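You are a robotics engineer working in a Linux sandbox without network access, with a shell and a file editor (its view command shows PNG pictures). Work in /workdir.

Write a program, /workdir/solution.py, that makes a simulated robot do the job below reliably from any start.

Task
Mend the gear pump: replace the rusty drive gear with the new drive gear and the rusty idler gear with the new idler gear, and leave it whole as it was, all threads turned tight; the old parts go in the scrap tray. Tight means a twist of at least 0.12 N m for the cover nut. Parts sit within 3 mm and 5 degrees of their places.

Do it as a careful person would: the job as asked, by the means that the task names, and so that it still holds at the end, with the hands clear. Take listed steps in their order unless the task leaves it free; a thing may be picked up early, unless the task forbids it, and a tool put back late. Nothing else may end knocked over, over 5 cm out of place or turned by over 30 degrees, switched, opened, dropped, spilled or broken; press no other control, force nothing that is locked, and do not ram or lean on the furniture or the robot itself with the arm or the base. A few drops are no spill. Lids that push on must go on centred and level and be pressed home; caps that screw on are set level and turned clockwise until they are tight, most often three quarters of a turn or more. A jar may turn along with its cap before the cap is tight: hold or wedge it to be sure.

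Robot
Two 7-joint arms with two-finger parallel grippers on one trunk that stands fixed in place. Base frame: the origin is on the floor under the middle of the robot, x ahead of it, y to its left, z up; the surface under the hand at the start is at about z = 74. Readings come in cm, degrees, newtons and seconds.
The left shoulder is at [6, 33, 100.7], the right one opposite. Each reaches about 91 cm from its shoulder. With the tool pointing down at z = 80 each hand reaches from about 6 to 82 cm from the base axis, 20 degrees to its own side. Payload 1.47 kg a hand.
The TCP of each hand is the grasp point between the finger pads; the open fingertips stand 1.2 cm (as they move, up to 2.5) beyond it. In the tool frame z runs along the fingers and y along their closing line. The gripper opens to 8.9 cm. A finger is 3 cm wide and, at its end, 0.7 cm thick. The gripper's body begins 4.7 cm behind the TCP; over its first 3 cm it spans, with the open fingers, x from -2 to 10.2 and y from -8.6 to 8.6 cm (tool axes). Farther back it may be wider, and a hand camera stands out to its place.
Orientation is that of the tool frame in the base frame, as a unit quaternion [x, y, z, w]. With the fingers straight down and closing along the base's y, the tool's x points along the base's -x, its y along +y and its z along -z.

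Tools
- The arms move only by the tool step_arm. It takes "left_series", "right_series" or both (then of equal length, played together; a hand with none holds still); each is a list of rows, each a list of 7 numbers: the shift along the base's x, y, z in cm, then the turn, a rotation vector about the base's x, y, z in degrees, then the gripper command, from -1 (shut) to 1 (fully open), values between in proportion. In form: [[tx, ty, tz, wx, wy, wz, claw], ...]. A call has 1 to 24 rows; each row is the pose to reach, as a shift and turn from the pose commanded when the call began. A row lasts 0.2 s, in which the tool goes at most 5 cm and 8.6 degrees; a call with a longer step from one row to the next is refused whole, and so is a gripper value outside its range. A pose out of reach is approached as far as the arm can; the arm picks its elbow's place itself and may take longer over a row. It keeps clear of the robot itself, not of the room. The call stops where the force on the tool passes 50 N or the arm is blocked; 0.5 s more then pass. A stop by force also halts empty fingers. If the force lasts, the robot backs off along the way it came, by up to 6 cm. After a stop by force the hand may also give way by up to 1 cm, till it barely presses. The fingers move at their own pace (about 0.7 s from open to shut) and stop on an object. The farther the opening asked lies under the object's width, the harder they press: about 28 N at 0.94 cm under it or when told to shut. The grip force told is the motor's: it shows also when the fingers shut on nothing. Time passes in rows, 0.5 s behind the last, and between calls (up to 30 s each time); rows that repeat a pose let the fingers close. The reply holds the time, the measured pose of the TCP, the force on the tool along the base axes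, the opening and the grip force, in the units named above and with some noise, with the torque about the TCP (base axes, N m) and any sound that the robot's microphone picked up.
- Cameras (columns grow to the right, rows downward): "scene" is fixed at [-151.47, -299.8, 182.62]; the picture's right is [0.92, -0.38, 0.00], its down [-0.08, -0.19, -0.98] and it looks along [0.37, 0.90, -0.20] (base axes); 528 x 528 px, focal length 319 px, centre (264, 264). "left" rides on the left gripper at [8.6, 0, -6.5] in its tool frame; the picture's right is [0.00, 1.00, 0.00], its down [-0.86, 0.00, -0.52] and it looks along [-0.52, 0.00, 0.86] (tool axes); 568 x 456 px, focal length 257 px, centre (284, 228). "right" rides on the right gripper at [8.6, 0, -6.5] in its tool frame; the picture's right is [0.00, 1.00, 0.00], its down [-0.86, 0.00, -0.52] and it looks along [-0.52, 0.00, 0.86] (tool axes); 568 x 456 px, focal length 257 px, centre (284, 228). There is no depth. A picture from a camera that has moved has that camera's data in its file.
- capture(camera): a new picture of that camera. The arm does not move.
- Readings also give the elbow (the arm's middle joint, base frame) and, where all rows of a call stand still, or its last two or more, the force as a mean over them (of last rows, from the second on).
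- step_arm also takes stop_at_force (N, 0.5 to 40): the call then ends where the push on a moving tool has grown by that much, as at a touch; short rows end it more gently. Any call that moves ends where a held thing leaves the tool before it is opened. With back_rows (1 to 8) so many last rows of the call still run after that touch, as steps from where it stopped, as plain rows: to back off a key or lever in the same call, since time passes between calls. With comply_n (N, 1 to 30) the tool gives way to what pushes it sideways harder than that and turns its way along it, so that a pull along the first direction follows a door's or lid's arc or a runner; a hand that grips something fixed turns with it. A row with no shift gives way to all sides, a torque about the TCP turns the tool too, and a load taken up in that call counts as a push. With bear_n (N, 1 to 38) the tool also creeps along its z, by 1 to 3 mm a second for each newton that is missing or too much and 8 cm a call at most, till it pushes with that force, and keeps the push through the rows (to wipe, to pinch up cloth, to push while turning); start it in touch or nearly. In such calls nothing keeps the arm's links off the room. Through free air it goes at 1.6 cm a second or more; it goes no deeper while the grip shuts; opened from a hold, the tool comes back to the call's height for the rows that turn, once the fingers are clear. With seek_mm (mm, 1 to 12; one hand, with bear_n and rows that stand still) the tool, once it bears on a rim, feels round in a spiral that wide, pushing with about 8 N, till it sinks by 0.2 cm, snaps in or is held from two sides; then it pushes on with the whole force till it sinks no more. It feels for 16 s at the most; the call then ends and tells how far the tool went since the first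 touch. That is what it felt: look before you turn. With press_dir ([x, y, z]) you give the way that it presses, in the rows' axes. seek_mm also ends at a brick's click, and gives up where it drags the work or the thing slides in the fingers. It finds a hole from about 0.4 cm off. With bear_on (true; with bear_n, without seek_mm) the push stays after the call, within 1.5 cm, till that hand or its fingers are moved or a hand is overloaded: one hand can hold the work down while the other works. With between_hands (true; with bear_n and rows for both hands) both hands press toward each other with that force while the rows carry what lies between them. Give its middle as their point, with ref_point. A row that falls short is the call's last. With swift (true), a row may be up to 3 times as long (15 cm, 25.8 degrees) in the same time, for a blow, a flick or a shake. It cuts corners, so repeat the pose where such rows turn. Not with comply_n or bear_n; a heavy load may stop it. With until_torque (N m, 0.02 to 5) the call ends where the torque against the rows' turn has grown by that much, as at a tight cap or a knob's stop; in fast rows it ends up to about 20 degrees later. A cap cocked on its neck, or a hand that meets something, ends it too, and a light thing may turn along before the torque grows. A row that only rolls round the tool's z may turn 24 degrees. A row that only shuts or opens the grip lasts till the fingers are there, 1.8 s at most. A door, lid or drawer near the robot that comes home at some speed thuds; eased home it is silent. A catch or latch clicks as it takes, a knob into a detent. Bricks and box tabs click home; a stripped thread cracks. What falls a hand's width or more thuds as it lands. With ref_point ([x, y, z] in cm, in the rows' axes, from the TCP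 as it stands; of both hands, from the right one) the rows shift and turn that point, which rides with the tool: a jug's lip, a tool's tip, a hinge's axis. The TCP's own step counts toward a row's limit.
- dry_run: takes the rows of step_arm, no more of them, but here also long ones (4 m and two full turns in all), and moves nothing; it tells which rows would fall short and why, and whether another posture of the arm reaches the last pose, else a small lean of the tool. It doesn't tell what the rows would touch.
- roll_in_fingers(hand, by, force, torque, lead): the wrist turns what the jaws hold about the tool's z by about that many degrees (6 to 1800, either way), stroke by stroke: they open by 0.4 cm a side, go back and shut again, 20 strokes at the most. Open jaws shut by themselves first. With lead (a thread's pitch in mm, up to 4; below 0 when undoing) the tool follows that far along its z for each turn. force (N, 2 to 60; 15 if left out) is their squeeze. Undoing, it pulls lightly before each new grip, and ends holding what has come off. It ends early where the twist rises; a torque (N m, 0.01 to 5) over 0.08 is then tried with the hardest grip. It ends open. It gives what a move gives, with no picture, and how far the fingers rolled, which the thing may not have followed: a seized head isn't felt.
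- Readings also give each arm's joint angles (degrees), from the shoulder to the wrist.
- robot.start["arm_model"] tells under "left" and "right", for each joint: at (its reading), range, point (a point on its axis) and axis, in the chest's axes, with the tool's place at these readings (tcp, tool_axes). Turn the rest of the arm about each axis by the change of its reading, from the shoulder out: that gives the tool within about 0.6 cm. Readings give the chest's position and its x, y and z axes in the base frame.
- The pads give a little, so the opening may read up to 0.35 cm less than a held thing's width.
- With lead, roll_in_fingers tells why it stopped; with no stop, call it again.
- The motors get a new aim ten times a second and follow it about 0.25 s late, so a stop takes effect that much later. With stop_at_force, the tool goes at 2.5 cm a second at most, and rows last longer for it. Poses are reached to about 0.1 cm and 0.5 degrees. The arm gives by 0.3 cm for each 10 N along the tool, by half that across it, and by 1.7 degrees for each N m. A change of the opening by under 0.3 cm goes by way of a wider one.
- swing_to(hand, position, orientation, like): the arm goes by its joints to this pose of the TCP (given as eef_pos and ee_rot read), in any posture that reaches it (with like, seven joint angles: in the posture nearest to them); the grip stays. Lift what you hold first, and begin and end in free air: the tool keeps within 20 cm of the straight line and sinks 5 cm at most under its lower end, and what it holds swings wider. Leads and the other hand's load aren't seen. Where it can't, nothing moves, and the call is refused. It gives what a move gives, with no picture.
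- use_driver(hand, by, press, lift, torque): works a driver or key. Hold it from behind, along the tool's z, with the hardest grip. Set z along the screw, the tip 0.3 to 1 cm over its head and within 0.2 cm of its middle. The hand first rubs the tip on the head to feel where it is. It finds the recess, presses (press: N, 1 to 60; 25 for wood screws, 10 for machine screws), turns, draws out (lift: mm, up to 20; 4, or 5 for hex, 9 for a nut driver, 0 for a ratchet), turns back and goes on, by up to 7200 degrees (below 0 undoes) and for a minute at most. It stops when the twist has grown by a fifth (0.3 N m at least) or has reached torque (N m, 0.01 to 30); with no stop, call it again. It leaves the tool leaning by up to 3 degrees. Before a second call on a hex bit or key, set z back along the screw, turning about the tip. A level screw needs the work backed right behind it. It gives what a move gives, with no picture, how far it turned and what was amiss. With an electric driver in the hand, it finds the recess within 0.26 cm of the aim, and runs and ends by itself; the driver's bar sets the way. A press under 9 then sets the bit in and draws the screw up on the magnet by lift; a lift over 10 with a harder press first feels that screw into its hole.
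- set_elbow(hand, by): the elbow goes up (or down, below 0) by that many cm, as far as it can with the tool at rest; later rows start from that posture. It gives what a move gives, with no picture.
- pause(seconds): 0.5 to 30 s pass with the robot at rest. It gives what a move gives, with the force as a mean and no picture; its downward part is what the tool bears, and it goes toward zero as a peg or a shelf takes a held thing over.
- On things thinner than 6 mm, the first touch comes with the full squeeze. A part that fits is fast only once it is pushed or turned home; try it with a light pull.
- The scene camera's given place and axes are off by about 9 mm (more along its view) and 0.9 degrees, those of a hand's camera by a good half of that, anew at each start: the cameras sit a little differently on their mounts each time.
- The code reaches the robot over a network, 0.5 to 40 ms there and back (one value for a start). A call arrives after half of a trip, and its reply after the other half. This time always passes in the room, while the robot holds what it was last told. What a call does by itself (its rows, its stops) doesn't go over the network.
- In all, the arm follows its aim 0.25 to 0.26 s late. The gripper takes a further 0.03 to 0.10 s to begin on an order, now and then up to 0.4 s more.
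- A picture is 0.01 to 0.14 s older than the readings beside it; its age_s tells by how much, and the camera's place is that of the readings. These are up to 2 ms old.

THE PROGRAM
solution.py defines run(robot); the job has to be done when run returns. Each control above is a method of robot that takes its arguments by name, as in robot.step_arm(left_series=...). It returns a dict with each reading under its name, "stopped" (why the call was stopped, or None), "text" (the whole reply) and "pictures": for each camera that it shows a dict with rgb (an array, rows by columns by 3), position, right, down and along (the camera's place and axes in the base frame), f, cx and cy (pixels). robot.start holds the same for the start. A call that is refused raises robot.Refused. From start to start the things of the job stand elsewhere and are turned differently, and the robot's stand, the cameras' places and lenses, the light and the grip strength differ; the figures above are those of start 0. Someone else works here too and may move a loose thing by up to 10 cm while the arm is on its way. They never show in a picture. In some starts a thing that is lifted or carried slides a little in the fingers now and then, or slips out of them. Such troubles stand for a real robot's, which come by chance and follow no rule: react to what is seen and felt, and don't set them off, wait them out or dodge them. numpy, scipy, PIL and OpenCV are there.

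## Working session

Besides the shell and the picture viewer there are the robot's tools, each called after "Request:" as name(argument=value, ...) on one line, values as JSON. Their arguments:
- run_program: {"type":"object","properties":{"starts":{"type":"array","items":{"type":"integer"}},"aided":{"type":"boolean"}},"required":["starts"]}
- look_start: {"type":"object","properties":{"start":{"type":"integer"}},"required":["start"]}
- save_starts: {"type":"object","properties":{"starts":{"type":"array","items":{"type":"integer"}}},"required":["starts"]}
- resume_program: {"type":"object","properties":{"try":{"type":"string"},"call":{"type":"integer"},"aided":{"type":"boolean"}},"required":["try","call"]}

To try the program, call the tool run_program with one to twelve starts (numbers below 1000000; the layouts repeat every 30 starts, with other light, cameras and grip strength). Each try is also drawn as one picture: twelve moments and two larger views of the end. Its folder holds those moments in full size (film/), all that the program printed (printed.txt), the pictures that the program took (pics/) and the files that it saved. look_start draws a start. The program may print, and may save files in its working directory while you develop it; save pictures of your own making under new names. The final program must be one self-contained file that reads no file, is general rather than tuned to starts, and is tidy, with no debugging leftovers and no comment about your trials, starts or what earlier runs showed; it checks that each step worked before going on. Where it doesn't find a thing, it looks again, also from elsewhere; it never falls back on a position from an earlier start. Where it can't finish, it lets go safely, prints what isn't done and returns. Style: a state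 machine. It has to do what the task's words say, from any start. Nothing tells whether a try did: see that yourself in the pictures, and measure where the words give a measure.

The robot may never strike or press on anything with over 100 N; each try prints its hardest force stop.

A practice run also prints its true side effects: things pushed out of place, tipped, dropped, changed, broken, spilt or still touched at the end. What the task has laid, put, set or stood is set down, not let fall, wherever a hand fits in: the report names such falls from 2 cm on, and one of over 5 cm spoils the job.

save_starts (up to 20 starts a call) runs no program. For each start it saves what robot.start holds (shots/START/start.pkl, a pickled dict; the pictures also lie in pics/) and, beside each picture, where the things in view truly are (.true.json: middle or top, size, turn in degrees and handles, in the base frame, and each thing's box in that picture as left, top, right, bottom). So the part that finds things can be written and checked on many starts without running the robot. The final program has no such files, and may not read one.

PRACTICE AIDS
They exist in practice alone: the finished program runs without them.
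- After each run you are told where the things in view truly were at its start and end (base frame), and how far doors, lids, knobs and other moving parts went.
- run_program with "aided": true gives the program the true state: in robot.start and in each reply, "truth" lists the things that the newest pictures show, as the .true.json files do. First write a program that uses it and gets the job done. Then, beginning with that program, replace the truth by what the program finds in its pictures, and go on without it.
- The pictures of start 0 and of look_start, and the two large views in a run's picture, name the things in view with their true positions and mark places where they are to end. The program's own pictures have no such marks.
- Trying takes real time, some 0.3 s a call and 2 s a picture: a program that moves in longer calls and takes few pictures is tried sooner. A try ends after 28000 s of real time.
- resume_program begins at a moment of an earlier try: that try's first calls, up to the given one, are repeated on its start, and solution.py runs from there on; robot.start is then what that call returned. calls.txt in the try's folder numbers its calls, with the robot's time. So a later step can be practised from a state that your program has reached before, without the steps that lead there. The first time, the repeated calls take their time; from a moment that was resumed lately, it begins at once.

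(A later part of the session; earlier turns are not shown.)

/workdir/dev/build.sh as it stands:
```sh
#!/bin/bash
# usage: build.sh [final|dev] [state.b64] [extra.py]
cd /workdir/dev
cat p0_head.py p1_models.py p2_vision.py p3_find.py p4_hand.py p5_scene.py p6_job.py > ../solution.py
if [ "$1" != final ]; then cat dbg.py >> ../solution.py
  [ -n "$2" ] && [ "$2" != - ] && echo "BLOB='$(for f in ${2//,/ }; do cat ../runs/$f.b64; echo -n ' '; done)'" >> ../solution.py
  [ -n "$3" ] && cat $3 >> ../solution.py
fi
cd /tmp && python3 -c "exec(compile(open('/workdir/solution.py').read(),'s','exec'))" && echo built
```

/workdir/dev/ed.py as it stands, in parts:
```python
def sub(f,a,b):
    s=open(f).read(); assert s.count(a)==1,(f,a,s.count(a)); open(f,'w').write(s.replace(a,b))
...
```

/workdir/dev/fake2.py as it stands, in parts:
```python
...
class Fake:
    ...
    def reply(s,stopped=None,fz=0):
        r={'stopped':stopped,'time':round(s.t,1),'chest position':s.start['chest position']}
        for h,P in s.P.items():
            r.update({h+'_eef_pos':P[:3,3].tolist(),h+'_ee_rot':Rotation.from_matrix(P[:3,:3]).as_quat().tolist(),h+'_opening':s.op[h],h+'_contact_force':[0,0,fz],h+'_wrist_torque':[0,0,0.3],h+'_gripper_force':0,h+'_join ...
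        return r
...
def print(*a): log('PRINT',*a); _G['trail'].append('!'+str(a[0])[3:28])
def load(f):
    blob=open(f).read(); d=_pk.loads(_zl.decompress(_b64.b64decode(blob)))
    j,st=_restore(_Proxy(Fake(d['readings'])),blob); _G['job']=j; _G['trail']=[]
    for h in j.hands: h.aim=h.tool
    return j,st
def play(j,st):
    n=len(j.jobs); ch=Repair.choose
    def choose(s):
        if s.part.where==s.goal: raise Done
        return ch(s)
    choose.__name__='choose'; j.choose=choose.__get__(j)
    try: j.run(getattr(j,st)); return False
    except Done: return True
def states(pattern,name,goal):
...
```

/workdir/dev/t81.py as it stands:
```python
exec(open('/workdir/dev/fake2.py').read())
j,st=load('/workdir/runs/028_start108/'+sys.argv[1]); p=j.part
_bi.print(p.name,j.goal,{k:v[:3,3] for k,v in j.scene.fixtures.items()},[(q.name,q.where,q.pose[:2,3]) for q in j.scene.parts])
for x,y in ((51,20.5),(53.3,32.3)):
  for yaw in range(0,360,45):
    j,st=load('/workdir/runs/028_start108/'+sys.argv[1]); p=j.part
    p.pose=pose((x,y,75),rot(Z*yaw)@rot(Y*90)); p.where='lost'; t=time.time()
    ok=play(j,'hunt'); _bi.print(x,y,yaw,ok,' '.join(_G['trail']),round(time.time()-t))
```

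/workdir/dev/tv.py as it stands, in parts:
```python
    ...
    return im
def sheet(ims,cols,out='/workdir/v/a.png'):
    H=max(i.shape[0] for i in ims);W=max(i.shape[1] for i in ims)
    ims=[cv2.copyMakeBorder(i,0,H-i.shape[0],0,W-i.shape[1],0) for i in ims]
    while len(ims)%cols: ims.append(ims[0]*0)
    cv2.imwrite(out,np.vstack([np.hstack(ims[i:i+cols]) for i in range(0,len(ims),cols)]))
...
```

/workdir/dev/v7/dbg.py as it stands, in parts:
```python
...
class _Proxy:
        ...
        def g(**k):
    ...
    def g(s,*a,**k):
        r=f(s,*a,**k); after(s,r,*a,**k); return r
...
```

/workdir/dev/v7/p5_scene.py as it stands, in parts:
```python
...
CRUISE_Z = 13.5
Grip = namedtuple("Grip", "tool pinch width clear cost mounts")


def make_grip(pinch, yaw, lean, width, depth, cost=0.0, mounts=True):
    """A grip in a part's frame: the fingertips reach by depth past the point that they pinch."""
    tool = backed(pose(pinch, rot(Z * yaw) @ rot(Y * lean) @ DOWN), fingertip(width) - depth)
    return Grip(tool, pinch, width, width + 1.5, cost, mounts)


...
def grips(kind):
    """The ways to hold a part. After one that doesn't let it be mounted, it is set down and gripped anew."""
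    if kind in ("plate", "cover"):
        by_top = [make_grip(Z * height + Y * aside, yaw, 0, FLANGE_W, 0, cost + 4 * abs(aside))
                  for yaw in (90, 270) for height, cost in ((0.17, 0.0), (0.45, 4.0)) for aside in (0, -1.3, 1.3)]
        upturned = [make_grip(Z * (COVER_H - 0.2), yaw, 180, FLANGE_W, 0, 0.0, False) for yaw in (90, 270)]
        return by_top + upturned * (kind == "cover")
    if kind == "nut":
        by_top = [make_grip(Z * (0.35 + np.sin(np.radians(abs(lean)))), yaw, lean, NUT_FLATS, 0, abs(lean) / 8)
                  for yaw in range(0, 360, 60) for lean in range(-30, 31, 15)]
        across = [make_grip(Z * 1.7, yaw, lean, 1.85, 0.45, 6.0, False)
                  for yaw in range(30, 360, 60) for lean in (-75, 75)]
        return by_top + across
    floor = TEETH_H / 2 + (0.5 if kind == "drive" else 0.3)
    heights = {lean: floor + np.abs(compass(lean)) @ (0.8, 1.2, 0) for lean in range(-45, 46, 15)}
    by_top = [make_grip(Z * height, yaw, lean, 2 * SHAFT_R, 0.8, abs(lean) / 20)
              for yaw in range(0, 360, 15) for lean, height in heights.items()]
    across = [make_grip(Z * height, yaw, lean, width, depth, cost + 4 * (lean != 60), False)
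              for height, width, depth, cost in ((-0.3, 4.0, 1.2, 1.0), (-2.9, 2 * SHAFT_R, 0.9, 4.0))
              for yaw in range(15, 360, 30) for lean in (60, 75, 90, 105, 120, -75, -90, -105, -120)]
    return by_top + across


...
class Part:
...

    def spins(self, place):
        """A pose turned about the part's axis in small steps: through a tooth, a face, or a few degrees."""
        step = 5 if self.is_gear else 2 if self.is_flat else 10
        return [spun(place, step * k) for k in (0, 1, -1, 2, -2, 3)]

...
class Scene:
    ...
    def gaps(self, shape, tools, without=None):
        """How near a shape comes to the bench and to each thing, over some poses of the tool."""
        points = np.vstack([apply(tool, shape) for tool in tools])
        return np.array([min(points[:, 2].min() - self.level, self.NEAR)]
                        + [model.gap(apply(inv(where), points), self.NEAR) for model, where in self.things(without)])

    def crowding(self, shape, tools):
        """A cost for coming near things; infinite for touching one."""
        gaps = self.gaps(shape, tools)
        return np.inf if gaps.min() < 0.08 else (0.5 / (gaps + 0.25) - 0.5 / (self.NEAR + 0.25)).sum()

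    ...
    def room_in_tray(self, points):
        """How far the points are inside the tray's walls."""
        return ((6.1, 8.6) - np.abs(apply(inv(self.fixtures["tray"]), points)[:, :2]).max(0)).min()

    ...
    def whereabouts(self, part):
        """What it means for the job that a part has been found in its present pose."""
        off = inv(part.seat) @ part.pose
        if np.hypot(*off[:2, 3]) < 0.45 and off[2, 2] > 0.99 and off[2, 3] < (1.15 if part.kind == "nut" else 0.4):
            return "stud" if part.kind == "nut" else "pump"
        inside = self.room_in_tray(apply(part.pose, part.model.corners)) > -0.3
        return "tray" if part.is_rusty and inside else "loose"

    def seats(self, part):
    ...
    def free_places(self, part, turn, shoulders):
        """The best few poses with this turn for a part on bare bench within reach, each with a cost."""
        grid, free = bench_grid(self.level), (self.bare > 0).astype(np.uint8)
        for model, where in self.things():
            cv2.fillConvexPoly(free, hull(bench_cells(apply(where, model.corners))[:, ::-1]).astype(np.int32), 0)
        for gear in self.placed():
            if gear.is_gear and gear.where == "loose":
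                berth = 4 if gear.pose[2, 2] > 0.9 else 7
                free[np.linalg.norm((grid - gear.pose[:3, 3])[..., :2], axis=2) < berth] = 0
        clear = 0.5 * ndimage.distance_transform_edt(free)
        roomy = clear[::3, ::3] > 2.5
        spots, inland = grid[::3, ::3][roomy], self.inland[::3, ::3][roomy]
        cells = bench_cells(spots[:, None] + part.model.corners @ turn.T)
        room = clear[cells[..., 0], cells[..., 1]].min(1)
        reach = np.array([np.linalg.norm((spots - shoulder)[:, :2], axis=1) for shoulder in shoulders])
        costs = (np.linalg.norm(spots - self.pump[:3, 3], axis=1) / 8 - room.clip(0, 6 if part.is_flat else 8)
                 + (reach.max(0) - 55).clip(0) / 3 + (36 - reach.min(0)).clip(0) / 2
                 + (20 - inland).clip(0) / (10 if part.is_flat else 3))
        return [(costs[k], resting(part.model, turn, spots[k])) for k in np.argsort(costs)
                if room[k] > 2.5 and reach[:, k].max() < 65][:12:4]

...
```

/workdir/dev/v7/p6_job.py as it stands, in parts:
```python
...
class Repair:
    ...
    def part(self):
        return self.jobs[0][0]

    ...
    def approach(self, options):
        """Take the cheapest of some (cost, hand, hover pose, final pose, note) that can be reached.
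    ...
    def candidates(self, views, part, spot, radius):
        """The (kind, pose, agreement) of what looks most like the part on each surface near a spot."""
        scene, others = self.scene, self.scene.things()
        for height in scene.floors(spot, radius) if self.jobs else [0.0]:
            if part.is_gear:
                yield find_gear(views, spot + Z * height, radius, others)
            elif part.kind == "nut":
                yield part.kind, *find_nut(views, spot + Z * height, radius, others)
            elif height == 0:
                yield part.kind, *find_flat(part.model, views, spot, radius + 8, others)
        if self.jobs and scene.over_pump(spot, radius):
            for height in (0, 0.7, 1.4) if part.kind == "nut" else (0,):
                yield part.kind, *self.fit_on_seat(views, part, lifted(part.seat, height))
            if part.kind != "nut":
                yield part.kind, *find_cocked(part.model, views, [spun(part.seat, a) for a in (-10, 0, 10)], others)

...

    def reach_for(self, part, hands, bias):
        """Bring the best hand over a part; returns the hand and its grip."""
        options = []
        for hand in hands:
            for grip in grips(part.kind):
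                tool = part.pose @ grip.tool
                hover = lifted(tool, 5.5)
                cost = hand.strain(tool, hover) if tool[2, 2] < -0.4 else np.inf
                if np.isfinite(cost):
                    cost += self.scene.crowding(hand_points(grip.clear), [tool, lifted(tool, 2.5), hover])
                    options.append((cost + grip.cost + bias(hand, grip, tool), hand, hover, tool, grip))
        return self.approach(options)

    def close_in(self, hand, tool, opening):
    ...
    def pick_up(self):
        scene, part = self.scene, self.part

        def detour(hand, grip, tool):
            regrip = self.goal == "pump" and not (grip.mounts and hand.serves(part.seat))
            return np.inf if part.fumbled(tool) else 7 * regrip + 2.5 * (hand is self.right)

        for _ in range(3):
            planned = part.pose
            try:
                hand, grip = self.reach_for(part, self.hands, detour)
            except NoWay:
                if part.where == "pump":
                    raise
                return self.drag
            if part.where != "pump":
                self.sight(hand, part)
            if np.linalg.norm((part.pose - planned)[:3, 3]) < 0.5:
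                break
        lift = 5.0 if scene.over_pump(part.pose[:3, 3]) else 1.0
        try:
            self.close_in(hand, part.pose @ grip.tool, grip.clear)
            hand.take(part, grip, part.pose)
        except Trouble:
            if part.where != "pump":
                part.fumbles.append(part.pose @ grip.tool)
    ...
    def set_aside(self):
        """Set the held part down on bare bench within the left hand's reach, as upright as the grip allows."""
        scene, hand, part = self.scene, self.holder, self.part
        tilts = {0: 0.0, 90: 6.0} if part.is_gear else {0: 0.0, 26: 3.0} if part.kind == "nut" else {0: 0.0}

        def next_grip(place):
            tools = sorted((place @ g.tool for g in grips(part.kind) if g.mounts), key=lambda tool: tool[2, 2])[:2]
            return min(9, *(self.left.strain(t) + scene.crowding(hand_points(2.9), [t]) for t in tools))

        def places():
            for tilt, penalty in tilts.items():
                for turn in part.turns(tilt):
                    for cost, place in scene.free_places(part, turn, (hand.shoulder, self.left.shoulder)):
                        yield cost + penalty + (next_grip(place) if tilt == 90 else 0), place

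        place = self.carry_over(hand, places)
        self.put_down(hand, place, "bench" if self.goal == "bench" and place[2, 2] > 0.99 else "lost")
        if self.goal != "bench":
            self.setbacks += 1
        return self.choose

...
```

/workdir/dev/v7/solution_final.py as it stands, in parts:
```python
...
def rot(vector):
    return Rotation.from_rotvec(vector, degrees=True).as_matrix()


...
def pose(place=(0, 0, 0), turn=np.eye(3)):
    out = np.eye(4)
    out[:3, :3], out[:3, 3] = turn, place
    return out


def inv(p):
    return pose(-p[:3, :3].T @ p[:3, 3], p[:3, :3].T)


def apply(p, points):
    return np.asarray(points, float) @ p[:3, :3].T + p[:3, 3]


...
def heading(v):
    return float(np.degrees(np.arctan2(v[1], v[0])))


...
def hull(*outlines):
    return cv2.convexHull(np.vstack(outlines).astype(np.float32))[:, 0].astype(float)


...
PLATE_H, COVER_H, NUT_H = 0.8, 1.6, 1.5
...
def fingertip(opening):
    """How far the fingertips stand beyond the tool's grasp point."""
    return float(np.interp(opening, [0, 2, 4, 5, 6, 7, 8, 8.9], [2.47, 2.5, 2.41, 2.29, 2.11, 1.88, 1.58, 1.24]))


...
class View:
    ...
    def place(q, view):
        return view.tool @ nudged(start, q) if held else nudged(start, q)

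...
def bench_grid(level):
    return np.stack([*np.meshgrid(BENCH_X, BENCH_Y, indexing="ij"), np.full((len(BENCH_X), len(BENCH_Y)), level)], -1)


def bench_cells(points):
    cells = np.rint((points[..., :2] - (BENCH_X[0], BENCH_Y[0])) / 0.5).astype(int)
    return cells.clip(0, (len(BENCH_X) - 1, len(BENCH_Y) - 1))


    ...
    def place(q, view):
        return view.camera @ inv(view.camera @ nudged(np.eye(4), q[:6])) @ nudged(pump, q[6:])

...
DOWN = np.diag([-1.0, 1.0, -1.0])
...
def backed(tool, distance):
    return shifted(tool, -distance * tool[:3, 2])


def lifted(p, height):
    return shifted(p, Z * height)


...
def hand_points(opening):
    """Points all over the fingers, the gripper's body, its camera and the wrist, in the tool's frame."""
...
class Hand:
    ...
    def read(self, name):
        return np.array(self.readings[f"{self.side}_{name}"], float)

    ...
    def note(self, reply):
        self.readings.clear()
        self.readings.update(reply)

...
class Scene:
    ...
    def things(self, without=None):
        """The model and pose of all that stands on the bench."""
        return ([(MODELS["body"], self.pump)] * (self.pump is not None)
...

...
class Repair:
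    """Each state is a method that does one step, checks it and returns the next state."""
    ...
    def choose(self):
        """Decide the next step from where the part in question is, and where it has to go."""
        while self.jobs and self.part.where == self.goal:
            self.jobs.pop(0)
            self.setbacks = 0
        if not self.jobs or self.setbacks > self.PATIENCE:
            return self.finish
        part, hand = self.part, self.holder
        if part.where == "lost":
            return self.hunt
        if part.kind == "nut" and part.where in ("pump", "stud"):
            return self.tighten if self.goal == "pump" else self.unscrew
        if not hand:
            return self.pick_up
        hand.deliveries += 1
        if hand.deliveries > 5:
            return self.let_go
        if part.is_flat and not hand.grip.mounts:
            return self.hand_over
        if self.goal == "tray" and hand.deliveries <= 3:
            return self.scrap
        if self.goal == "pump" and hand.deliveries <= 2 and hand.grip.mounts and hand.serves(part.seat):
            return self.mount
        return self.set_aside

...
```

```bash
cd /workdir/dev; python3 - <<'E'
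exec(open('ed.py').read())
# grips: how many regrips are still needed
sub('p5_scene.py','''Grip = namedtuple("Grip", "tool pinch width clear cost mounts")


def make_grip(pinch, yaw, lean, width, depth, cost=0.0, mounts=True):
    """A grip in a part's frame: the fingertips reach by depth past the point that they pinch."""
    tool = backed(pose(pinch, rot(Z * yaw) @ rot(Y * lean) @ DOWN), fingertip(width) - depth)
    return Grip(tool, pinch, width, width + 1.5, cost, mounts)
''','''Grip = namedtuple("Grip", "tool pinch width clear cost mounts")


def make_grip(pinch, yaw, lean, width, depth, cost=0.0, mounts=True):
    """A grip in a part's frame: the fingertips reach by depth past the point that they pinch."""
    tool = backed(pose(pinch, rot(Z * yaw) @ rot(Y * lean) @ DOWN), fingertip(width) - depth)
    return Grip(tool, pinch, width, width + 1.5, cost, mounts)
''')
sub('p5_scene.py','''        across = [make_grip(Z * 1.7, yaw, lean, 1.85, 0.45, 6.0, False)
                  for yaw in range(30, 360, 60) for lean in (-75, 75)]
''','''        across = [make_grip(Z * 1.7, yaw, lean, 1.85, 0.45, cost, False)
                  for yaw in range(30, 360, 60) for lean, cost in ((75, 6.0), (-75, 14.0))]
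''')
sub('p5_scene.py','''    def spins(self, place):
''','''    def guises(self, place):
        """The poses that are as good as this one: either end of a nut on its side may become its top."""
        on_side = self.kind == "nut" and abs(place[2, 2]) < 0.7
        return [place, place @ pose(Z * NUT_H, rot(X * 180))] if on_side else [place]

    def spins(self, place):
''')
sub('p5_scene.py','''        inside = self.room_in_tray(apply(part.pose, part.model.corners)) > -0.3
        return "tray" if part.is_rusty and inside else "loose"
''','''        if part.is_gear:
            inside = self.room_in_tray(apply(part.pose, part.model.corners)) > -0.3
            return "tray" if part.is_rusty and inside else "loose"
        upright = part.pose[2, 2] > 0.999 and part.pose[2, 3] < self.level + 0.3
        in_the_open = self.gaps(part.model.corners, [part.pose], part)[1:].min() > 0.95 * self.NEAR
        return "bench" if upright and in_the_open else "loose"
''')
sub('p5_scene.py','''                 + (20 - inland).clip(0) / (10 if part.is_flat else 3))
''','''                 + (22 - inland).clip(0) / 2)
''')
sub('p6_job.py','''        for hand in hands:
            for grip in grips(part.kind):
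                tool = part.pose @ grip.tool
                hover = lifted(tool, 5.5)
                cost = hand.strain(tool, hover) if tool[2, 2] < -0.4 else np.inf
                if np.isfinite(cost):
                    cost += self.scene.crowding(hand_points(grip.clear), [tool, lifted(tool, 2.5), hover])
                    options.append((cost + grip.cost + bias(hand, grip, tool), hand, hover, tool, grip))
        return self.approach(options)
''','''        for hand, lying, grip in product(hands, part.guises(part.pose), grips(part.kind)):
            tool = lying @ grip.tool
            cost = self.grip_cost(hand, grip, tool)
            if np.isfinite(cost):
                options.append((cost + bias(hand, grip, tool), hand, lifted(tool, 5.5), tool, (grip, lying)))
        hand, (grip, part.pose) = self.approach(options)
        return hand, grip
''')
sub('p6_job.py','''    def reach_for(self, part, hands, bias):
''','''    def grip_cost(self, hand, grip, tool):
        """How awkward a grip is with the tool at this pose; infinite if it can't be had."""
        tools = [tool, lifted(tool, 2.5), lifted(tool, 5.5)]
        strain = hand.strain(*tools) if tool[2, 2] < -0.4 else np.inf
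        return strain + grip.cost + self.scene.crowding(hand_points(grip.clear), tools) if strain < np.inf else strain

    def reach_for(self, part, hands, bias):
''')
sub('p6_job.py','''            planned = part.pose
            try:
''','''            try:
''')
sub('p6_job.py','''                return self.drag
            if part.where != "pump":
''','''                return self.drag
            planned = part.pose
            if part.where != "pump":
''')
sub('p6_job.py','''        tilts = {0: 0.0, 90: 6.0} if part.is_gear else {0: 0.0, 26: 3.0} if part.kind == "nut" else {0: 0.0}

        def next_grip(place):
            tools = sorted((place @ g.tool for g in grips(part.kind) if g.mounts), key=lambda tool: tool[2, 2])[:2]
            return min(9, *(self.left.strain(t) + scene.crowding(hand_points(2.9), [t]) for t in tools))
''','''        tilts = {0: 0.0} if part.is_flat else {0: 0.0, 90: 6.0} if part.is_gear else {0: 0.0, 26: 3.0, 90: 6.0}

        def next_grip(place):
            ways = [(grip, place @ grip.tool) for grip in grips(part.kind) if grip.mounts or not part.is_gear]
            return min(12, *(self.grip_cost(self.left, *way) for way in sorted(ways, key=lambda w: w[1][2, 2])[:2]))
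''')
E
./build.sh dev -; python3 t81.py s0313_pick_up.b64 | cut -c1-320
```

```text
built
cover nut pump {'leaflet': array([62.99, 15.46, 74.1 ]), 'tray': array([ 40.05, -17.5 ,  74.01]), 'rack': array([ 58.05, -17.39,  74.01])} [('cover nut', 'bench', array([51.48, 26.  ])), ('cover nut', 'bench', array([47.12, 34.9 ])), ('pump cover', 'pump', array([51.01,  8.49])), ('wear plate', 'pump', array([51.01,  8
51 20.5 0 True hunt[1, 12] !drag: the cover nut was o hunt[3, 16] take1.85r hunt[-3, -12] take1.7l 1
51 20.5 45 True hunt[1, 13] take1.85l hunt[4, 19] take1.7l 0
51 20.5 90 True hunt[0, 13] take1.85l hunt[4, 19] take1.7l 0
51 20.5 135 True hunt[-1, 13] take1.85l hunt[4, 19] take1.7l 1
51 20.5 180 True hunt[-1, 12] !drag: the cover nut was o hunt[1, 16] take1.85r hunt[-3, -12] take1.7l 1
51 20.5 225 True hunt[-1, 11] take1.85l hunt[4, 19] take1.7l 1
51 20.5 270 True hunt[0, 11] take1.85l hunt[4, 19] take1.7l 0
51 20.5 315 True hunt[1, 11] take1.85r hunt[-15, 3] take1.7l 1
53.3 32.3 0 True hunt[3, 24] take1.85l hunt[2, 18] take1.85l hunt[4, 19] take1.7l 1
53.3 32.3 45 True hunt[3, 24] take1.85l hunt[4, 19] take1.7l 0
53.3 32.3 90 True hunt[2, 25] take1.85l hunt[4, 19] take1.7l 0
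53.3 32.3 135 True hunt[2, 24] take1.85l hunt[4, 19] take1.7l 0
53.3 32.3 180 True hunt[2, 24] take1.85l hunt[2, 18] take1.85l hunt[4, 19] take1.7l 1
53.3 32.3 225 True hunt[2, 23] take1.85l hunt[4, 19] take1.7l 1
53.3 32.3 270 True hunt[2, 23] take1.85l hunt[4, 19] take1.7l 1
53.3 32.3 315 True hunt[3, 23] take1.85l hunt[4, 19] take1.7l 1
```

```bash
cd /workdir/dev; cat > t82.py <<'E'
exec(open('/workdir/dev/fake2.py').read())
# where do the parts get set aside?
Repair.unscrew=lambda s:None
for lay,f in sorted(states('set_aside','cover nut','bench').items()):
    j,st=load(f); sc=j.scene; out=[]
    for p in (*sc.nuts,sc.cover,sc.plate):
        if p.where=='bench': continue
        j.jobs=[(p,'bench')]; j.setbacks=0
        if p.where!='hand':
            if p.kind=='nut':
                g=grips('nut')[2]; h=j.left; tool=p.pose@g.tool; j.robot._r.P['left']=lifted(tool,3); h.note(j.robot._r.reply()); h.aim=h.tool; p.pose=inv(g.tool); p.where='hand'; h.part=p; h.grip=g; h.deliveries=0; j.robot._r.op['left']=1.7; h.asked=0
        ok=play(j,'choose'); out.append(f"{p.kind} {(p.middle-sc.pump[:3,3])[:2].round().astype(int).tolist()} y{heading(p.pose[:3,0]):.0f}{'' if ok else ' FAIL'}"); del j.choose
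    _bi.print(lay,sc.pump[:2,3].round(),'leaf',(sc.fixtures['leaflet']-sc.pump)[:2,3].round(),'new',[(g.pose-sc.pump)[:2,3].round().astype(int).tolist() for g in sc.new],'|',*out,[t for t in _G['trail'] if t[0]=='!'])
E
python3 t82.py
```

```text
0 [51.  3.] leaf [21. -1.] new [[16, -14], [13, 5]] | nut [1, 18] y180 nut [10, 23] y120 cover [-2, 29] y90 plate [11, 15] y90 []
1 [61. 19.] leaf [24. -7.] new [[14, 8], [-2, -18]] | nut [-1, 18] y180 nut [-10, 16] y120 cover [-14, 1] y-0 plate [8, 16] y120 []
2 [46.  9.] leaf [24. -8.] new [[15, -27], [-2, -21]] | nut [0, 17] y180 nut [13, 13] y90 cover [12, 23] y60 plate [15, -2] y-0 []
3 [51.  8.] leaf [20. -0.] new [[9, -1], [-11, 3]] | nut [1, 18] y180 nut [11, 16] y90 cover [-5, 25] y120 plate [11, 24] y90 []
5 [51. 13.] leaf [ 22. -10.] new [[4, 14], [-13, -10]] | nut [14, 7] y180 nut [-7, 22] y120 cover [14, 20] y30 plate [13, -2] y30 []
6 [46. 14.] leaf [21. -7.] new [[0, 15], [11, -9]] | nut [11, 2] y-150 nut [10, 18] y120 cover [-13, -4] y-0 plate [-5, 27] y120 []
7 [56. -1.] leaf [15. -6.] new [[5, 15], [-2, -23]] | nut [-3, 24] y150 nut [5, 32] y120 cover [-6, 35] y120 plate [-12, 15] y0 []
9 [61.  8.] leaf [13. -1.] new [[2, -26], [-7, -7]] | nut [0, 18] y180 nut [-5, 27] y90 cover [6, 24] y30 plate [-12, 13] y-30 []
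10 [51.  9.] leaf [ 17. -15.] new [[-1, -30], [-8, 12]] | nut [5, 17] y-180 nut [-2, 23] y120 cover [13, 23] y30 plate [-14, -4] y-0 []
11 [56.  4.] leaf [21.  3.] new [[2, 12], [12, -25]] | nut [0, 25] y-180 nut [-9, 19] y120 cover [9, 28] y0 plate [-8, 33] y120 []
12 [56.  4.] leaf [18.  8.] new [[-10, -1], [12, -6]] | nut [0, 18] y180 nut [4, 27] y90 cover [-6, 27] y150 plate [9, 15] y30 []
13 [46.  4.] leaf [16. -0.] new [[7, -8], [-10, 4]] | nut [0, 18] y-120 nut [4, 27] y90 cover [7, 15] y30 plate [-5, 31] y150 []
14 [51.  9.] leaf [22. -4.] new [[15, -26], [-12, 2]] | nut [1, 17] y180 nut [11, 16] y90 cover [-5, 25] y120 plate [14, 2] y-0 []
15 [56.  8.] leaf [23.  6.] new [[13, -10], [-2, -24]] | nut [0, 18] y180 nut [9, 22] y120 cover [-6, 27] y90 plate [8, 15] y30 []
16 [46.  4.] leaf [19.  7.] new [[11, 0], [-7, -5]] | nut [0, 18] y-120 nut [10, 16] y90 cover [0, 28] y60 plate [12, 28] y30 []
17 [61.  4.] leaf [21. 11.] new [[7, 14], [12, 1]] | nut [-5, 19] y60 nut [0, 28] y90 cover [-14, 0] y0 plate [-9, 33] y150 []
18 [51.  8.] leaf [12.  7.] new [[1, -27], [17, -25]] | nut [1, 18] y180 nut [-5, 25] y90 cover [5, 24] y30 plate [-14, 0] y-0 []
19 [56.  3.] leaf [24.  9.] new [[14, -1], [-3, -17]] | nut [0, 18] y180 nut [4, 27] y90 cover [-6, 27] y150 plate [12, 17] y0 []
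20 [56. 19.] leaf [16.  9.] new [[-13, -2], [13, -24]] | nut [0, 18] y180 nut [-9, 16] y120 cover [8, 15] y30 plate [-12, 9] y120 []
21 [51.  9.] leaf [21.  3.] new [[13, 0], [13, -17]] | nut [1, 17] y180 nut [10, 16] y120 cover [-5, 26] y90 plate [10, 25] y120 []
22 [51. -1.] leaf [25. 14.] new [[-10, -7], [-2, -23]] | nut [1, 18] y-120 nut [10, 23] y120 cover [-2, 29] y90 plate [14, 9] y-0 []
23 [51.  9.] leaf [12. 15.] new [[20, -16], [18, -29]] | nut [1, 17] y180 nut [-5, 25] y90 cover [5, 23] y30 plate [-14, -1] y-0 []
24 [51.  4.] leaf [21.  1.] new [[11, -10], [-12, -2]] | nut [1, 18] y180 nut [8, 25] y120 cover [-4, 28] y120 plate [10, 13] y30 []
25 [51.  4.] leaf [22. -7.] new [[0, -29], [11, 2]] | nut [0, 18] y180 nut [9, 22] y120 cover [-3, 28] y90 plate [11, 13] y90 []
26 [56.  9.] leaf [23. -2.] new [[16, 2], [2, -22]] | nut [0, 17] y180 nut [9, 22] y120 cover [-6, 25] y120 plate [7, 14] y30 []
28 [46. -1.] leaf [ 11. -10.] new [[0, -29], [-15, -4]] | nut [-1, 18] y-150 nut [10, 21] y60 cover [-1, 29] y90 plate [14, 33] y30 []
29 [51.  9.] leaf [22.  3.] new [[1, -15], [14, -2]] | nut [0, 17] y180 nut [11, 16] y90 cover [-6, 25] y120 plate [9, 23] y90 []
```

```bash
cd /workdir/dev; cat > t83.py <<'E'
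exec(open('/workdir/dev/fake2.py').read())
S=states('set_aside','cover nut','bench'); ims=[]
for lay in (1,6,7,10,17,18,20,23):
    j,st=load(S[lay]); sc=j.scene
    im=np.zeros((*sc.bare.shape,3),np.uint8); im[sc.inland>0]=(60,60,60); im[sc.bare>0]=(200,160,110); im[(np.abs(sc.inland-22)<.3)|(np.abs(sc.inland-12)<.3)]=(255,0,0)
    g=bench_grid(74); d=np.linalg.norm((g-j.left.shoulder)[...,:2],axis=2); im[(np.abs(d-36)<.25)|(np.abs(d-55)<.25)|(np.abs(d-65)<.25)]=(0,0,255)
    for m,P in sc.things(): cv2.polylines(im,[hull(bench_cells(apply(P,m.corners))[:,::-1]).astype(np.int32)],True,(0,255,0))
    im=cv2.resize(np.ascontiguousarray(im[::-1,::-1]),None,fx=2,fy=2,interpolation=0); cv2.putText(im,f'{lay} {sc.pump[:2,3].round()}',(5,15),0,.5,(255,255,255)); ims.append(np.pad(im,((2,2),(2,2),(0,0)),constant_values=255))
from PIL import Image
Image.fromarray(np.vstack([np.hstack(ims[k:k+3]+[ims[0]*0]*(3-len(ims[k:k+3]))) for k in (0,3,6)])).save('/workdir/v/a.png')
E
python3 t83.py
```

```text
(no output)
```

View /workdir/v/a.png

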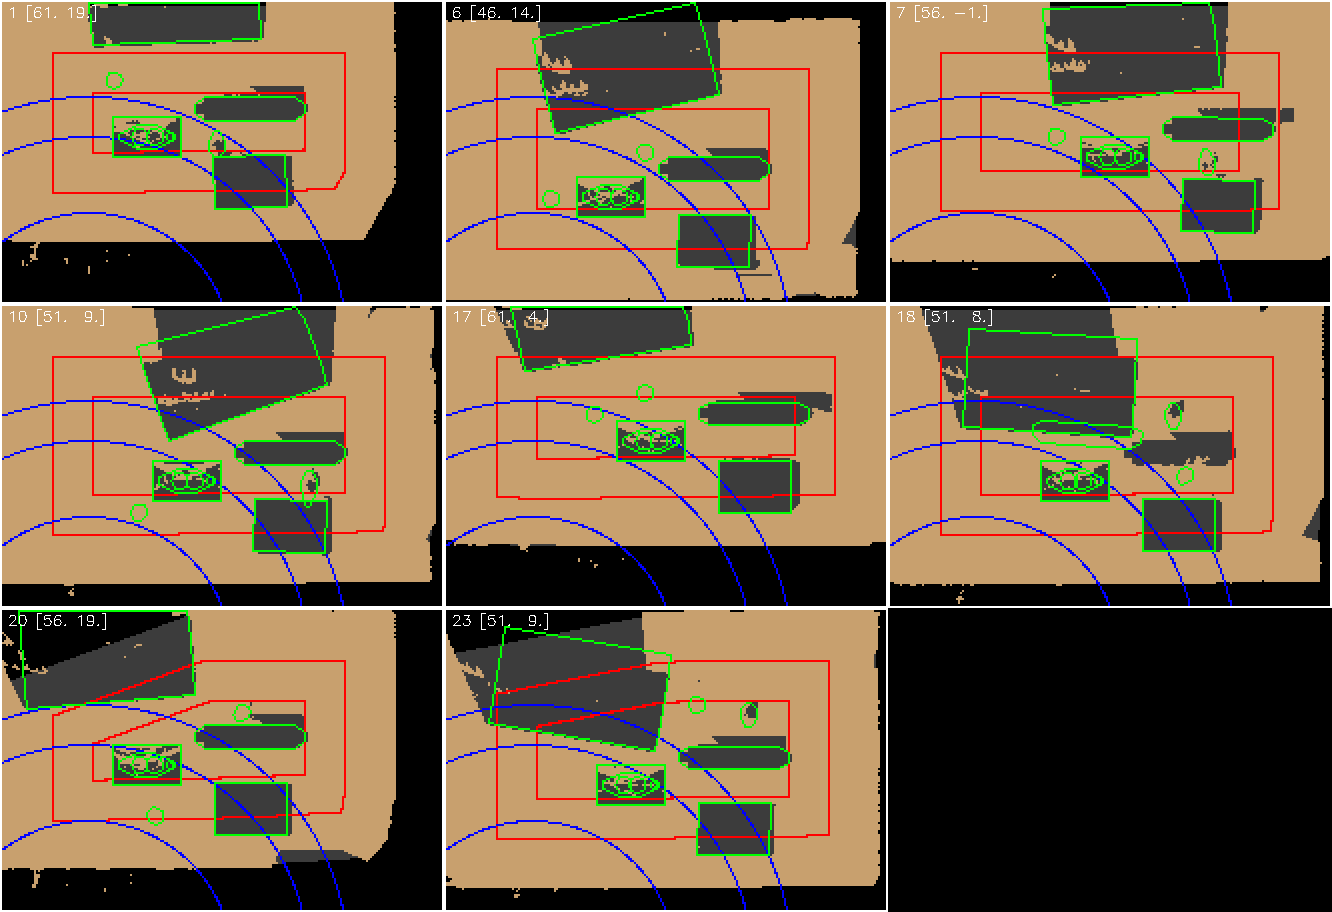

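```bash
cd /workdir/dev; ls; wc -l p*.py; cat build.sh; ls ../runs | tail -20
```

```text
a1.py
a2.py
a3.py
ba.py
build.sh
cal.pkl
dbg.py
e1.py
e2.py
e3.py
e4.py
e5.py
e6.py
e7.py
e8.py
e9.py
ed.py
eps.pkl
fake.py
fake2.py
geo.py
k1.pkl
k18.pkl
k23.pkl
k27.pkl
k28.pkl
k37.pkl
k70.pkl
k8.pkl
layouts.pkl
lg.sh
lib0.py
mont.py
ortho.py
p0_head.py
p1_models.py
p2_vision.py
p3_find.py
p4_hand.py
p5_scene.py
p6_job.py
t1.py
t2.py
t3.py
t4.py
t40.py
t41.py
t42.py
t43.py
t44.py
t45.py
t46.py
t5.py
t50.py
t51.py
t52.py
t53.py
t6.py
t60.py
t61.py
t62.py
t63.py
t64.py
t65.py
t66.py
t67.py
t7.py
t70.py
t71.py
t72.py
t73.py
t74.py
t8.py
t80.py
t81.py
t82.py
t83.py
t9.py
tr.py
tv.py
v1
v2
v3
v4
v5
v6
v7
x1.py
x2.py
x3.py
x4.py
xl.py
xs.py
    86 p0_head.py
   222 p1_models.py
   223 p2_vision.py
   244 p3_find.py
   275 p4_hand.py
   236 p5_scene.py
   726 p6_job.py
  2012 total
#!/bin/bash
# usage: build.sh [final|dev] [state.b64] [extra.py]
cd /workdir/dev
cat p0_head.py p1_models.py p2_vision.py p3_find.py p4_hand.py p5_scene.py p6_job.py > ../solution.py
if [ "$1" != final ]; then cat dbg.py >> ../solution.py
  [ -n "$2" ] && [ "$2" != - ] && echo "BLOB='$(for f in ${2//,/ }; do cat ../runs/$f.b64; echo -n ' '; done)'" >> ../solution.py
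  [ -n "$3" ] && cat $3 >> ../solution.py
fi
cd /tmp && python3 -c "exec(compile(open('/workdir/solution.py').read(),'s','exec'))" && echo built
024_start24
025_start24
026_start100
026_start101
026_start102
026_start103
026_start104
026_start105
026_start106
026_start107
027_start108
027_start109
027_start110
027_start111
027_start112
027_start113
027_start114
027_start115
028_start108
028_start115
```

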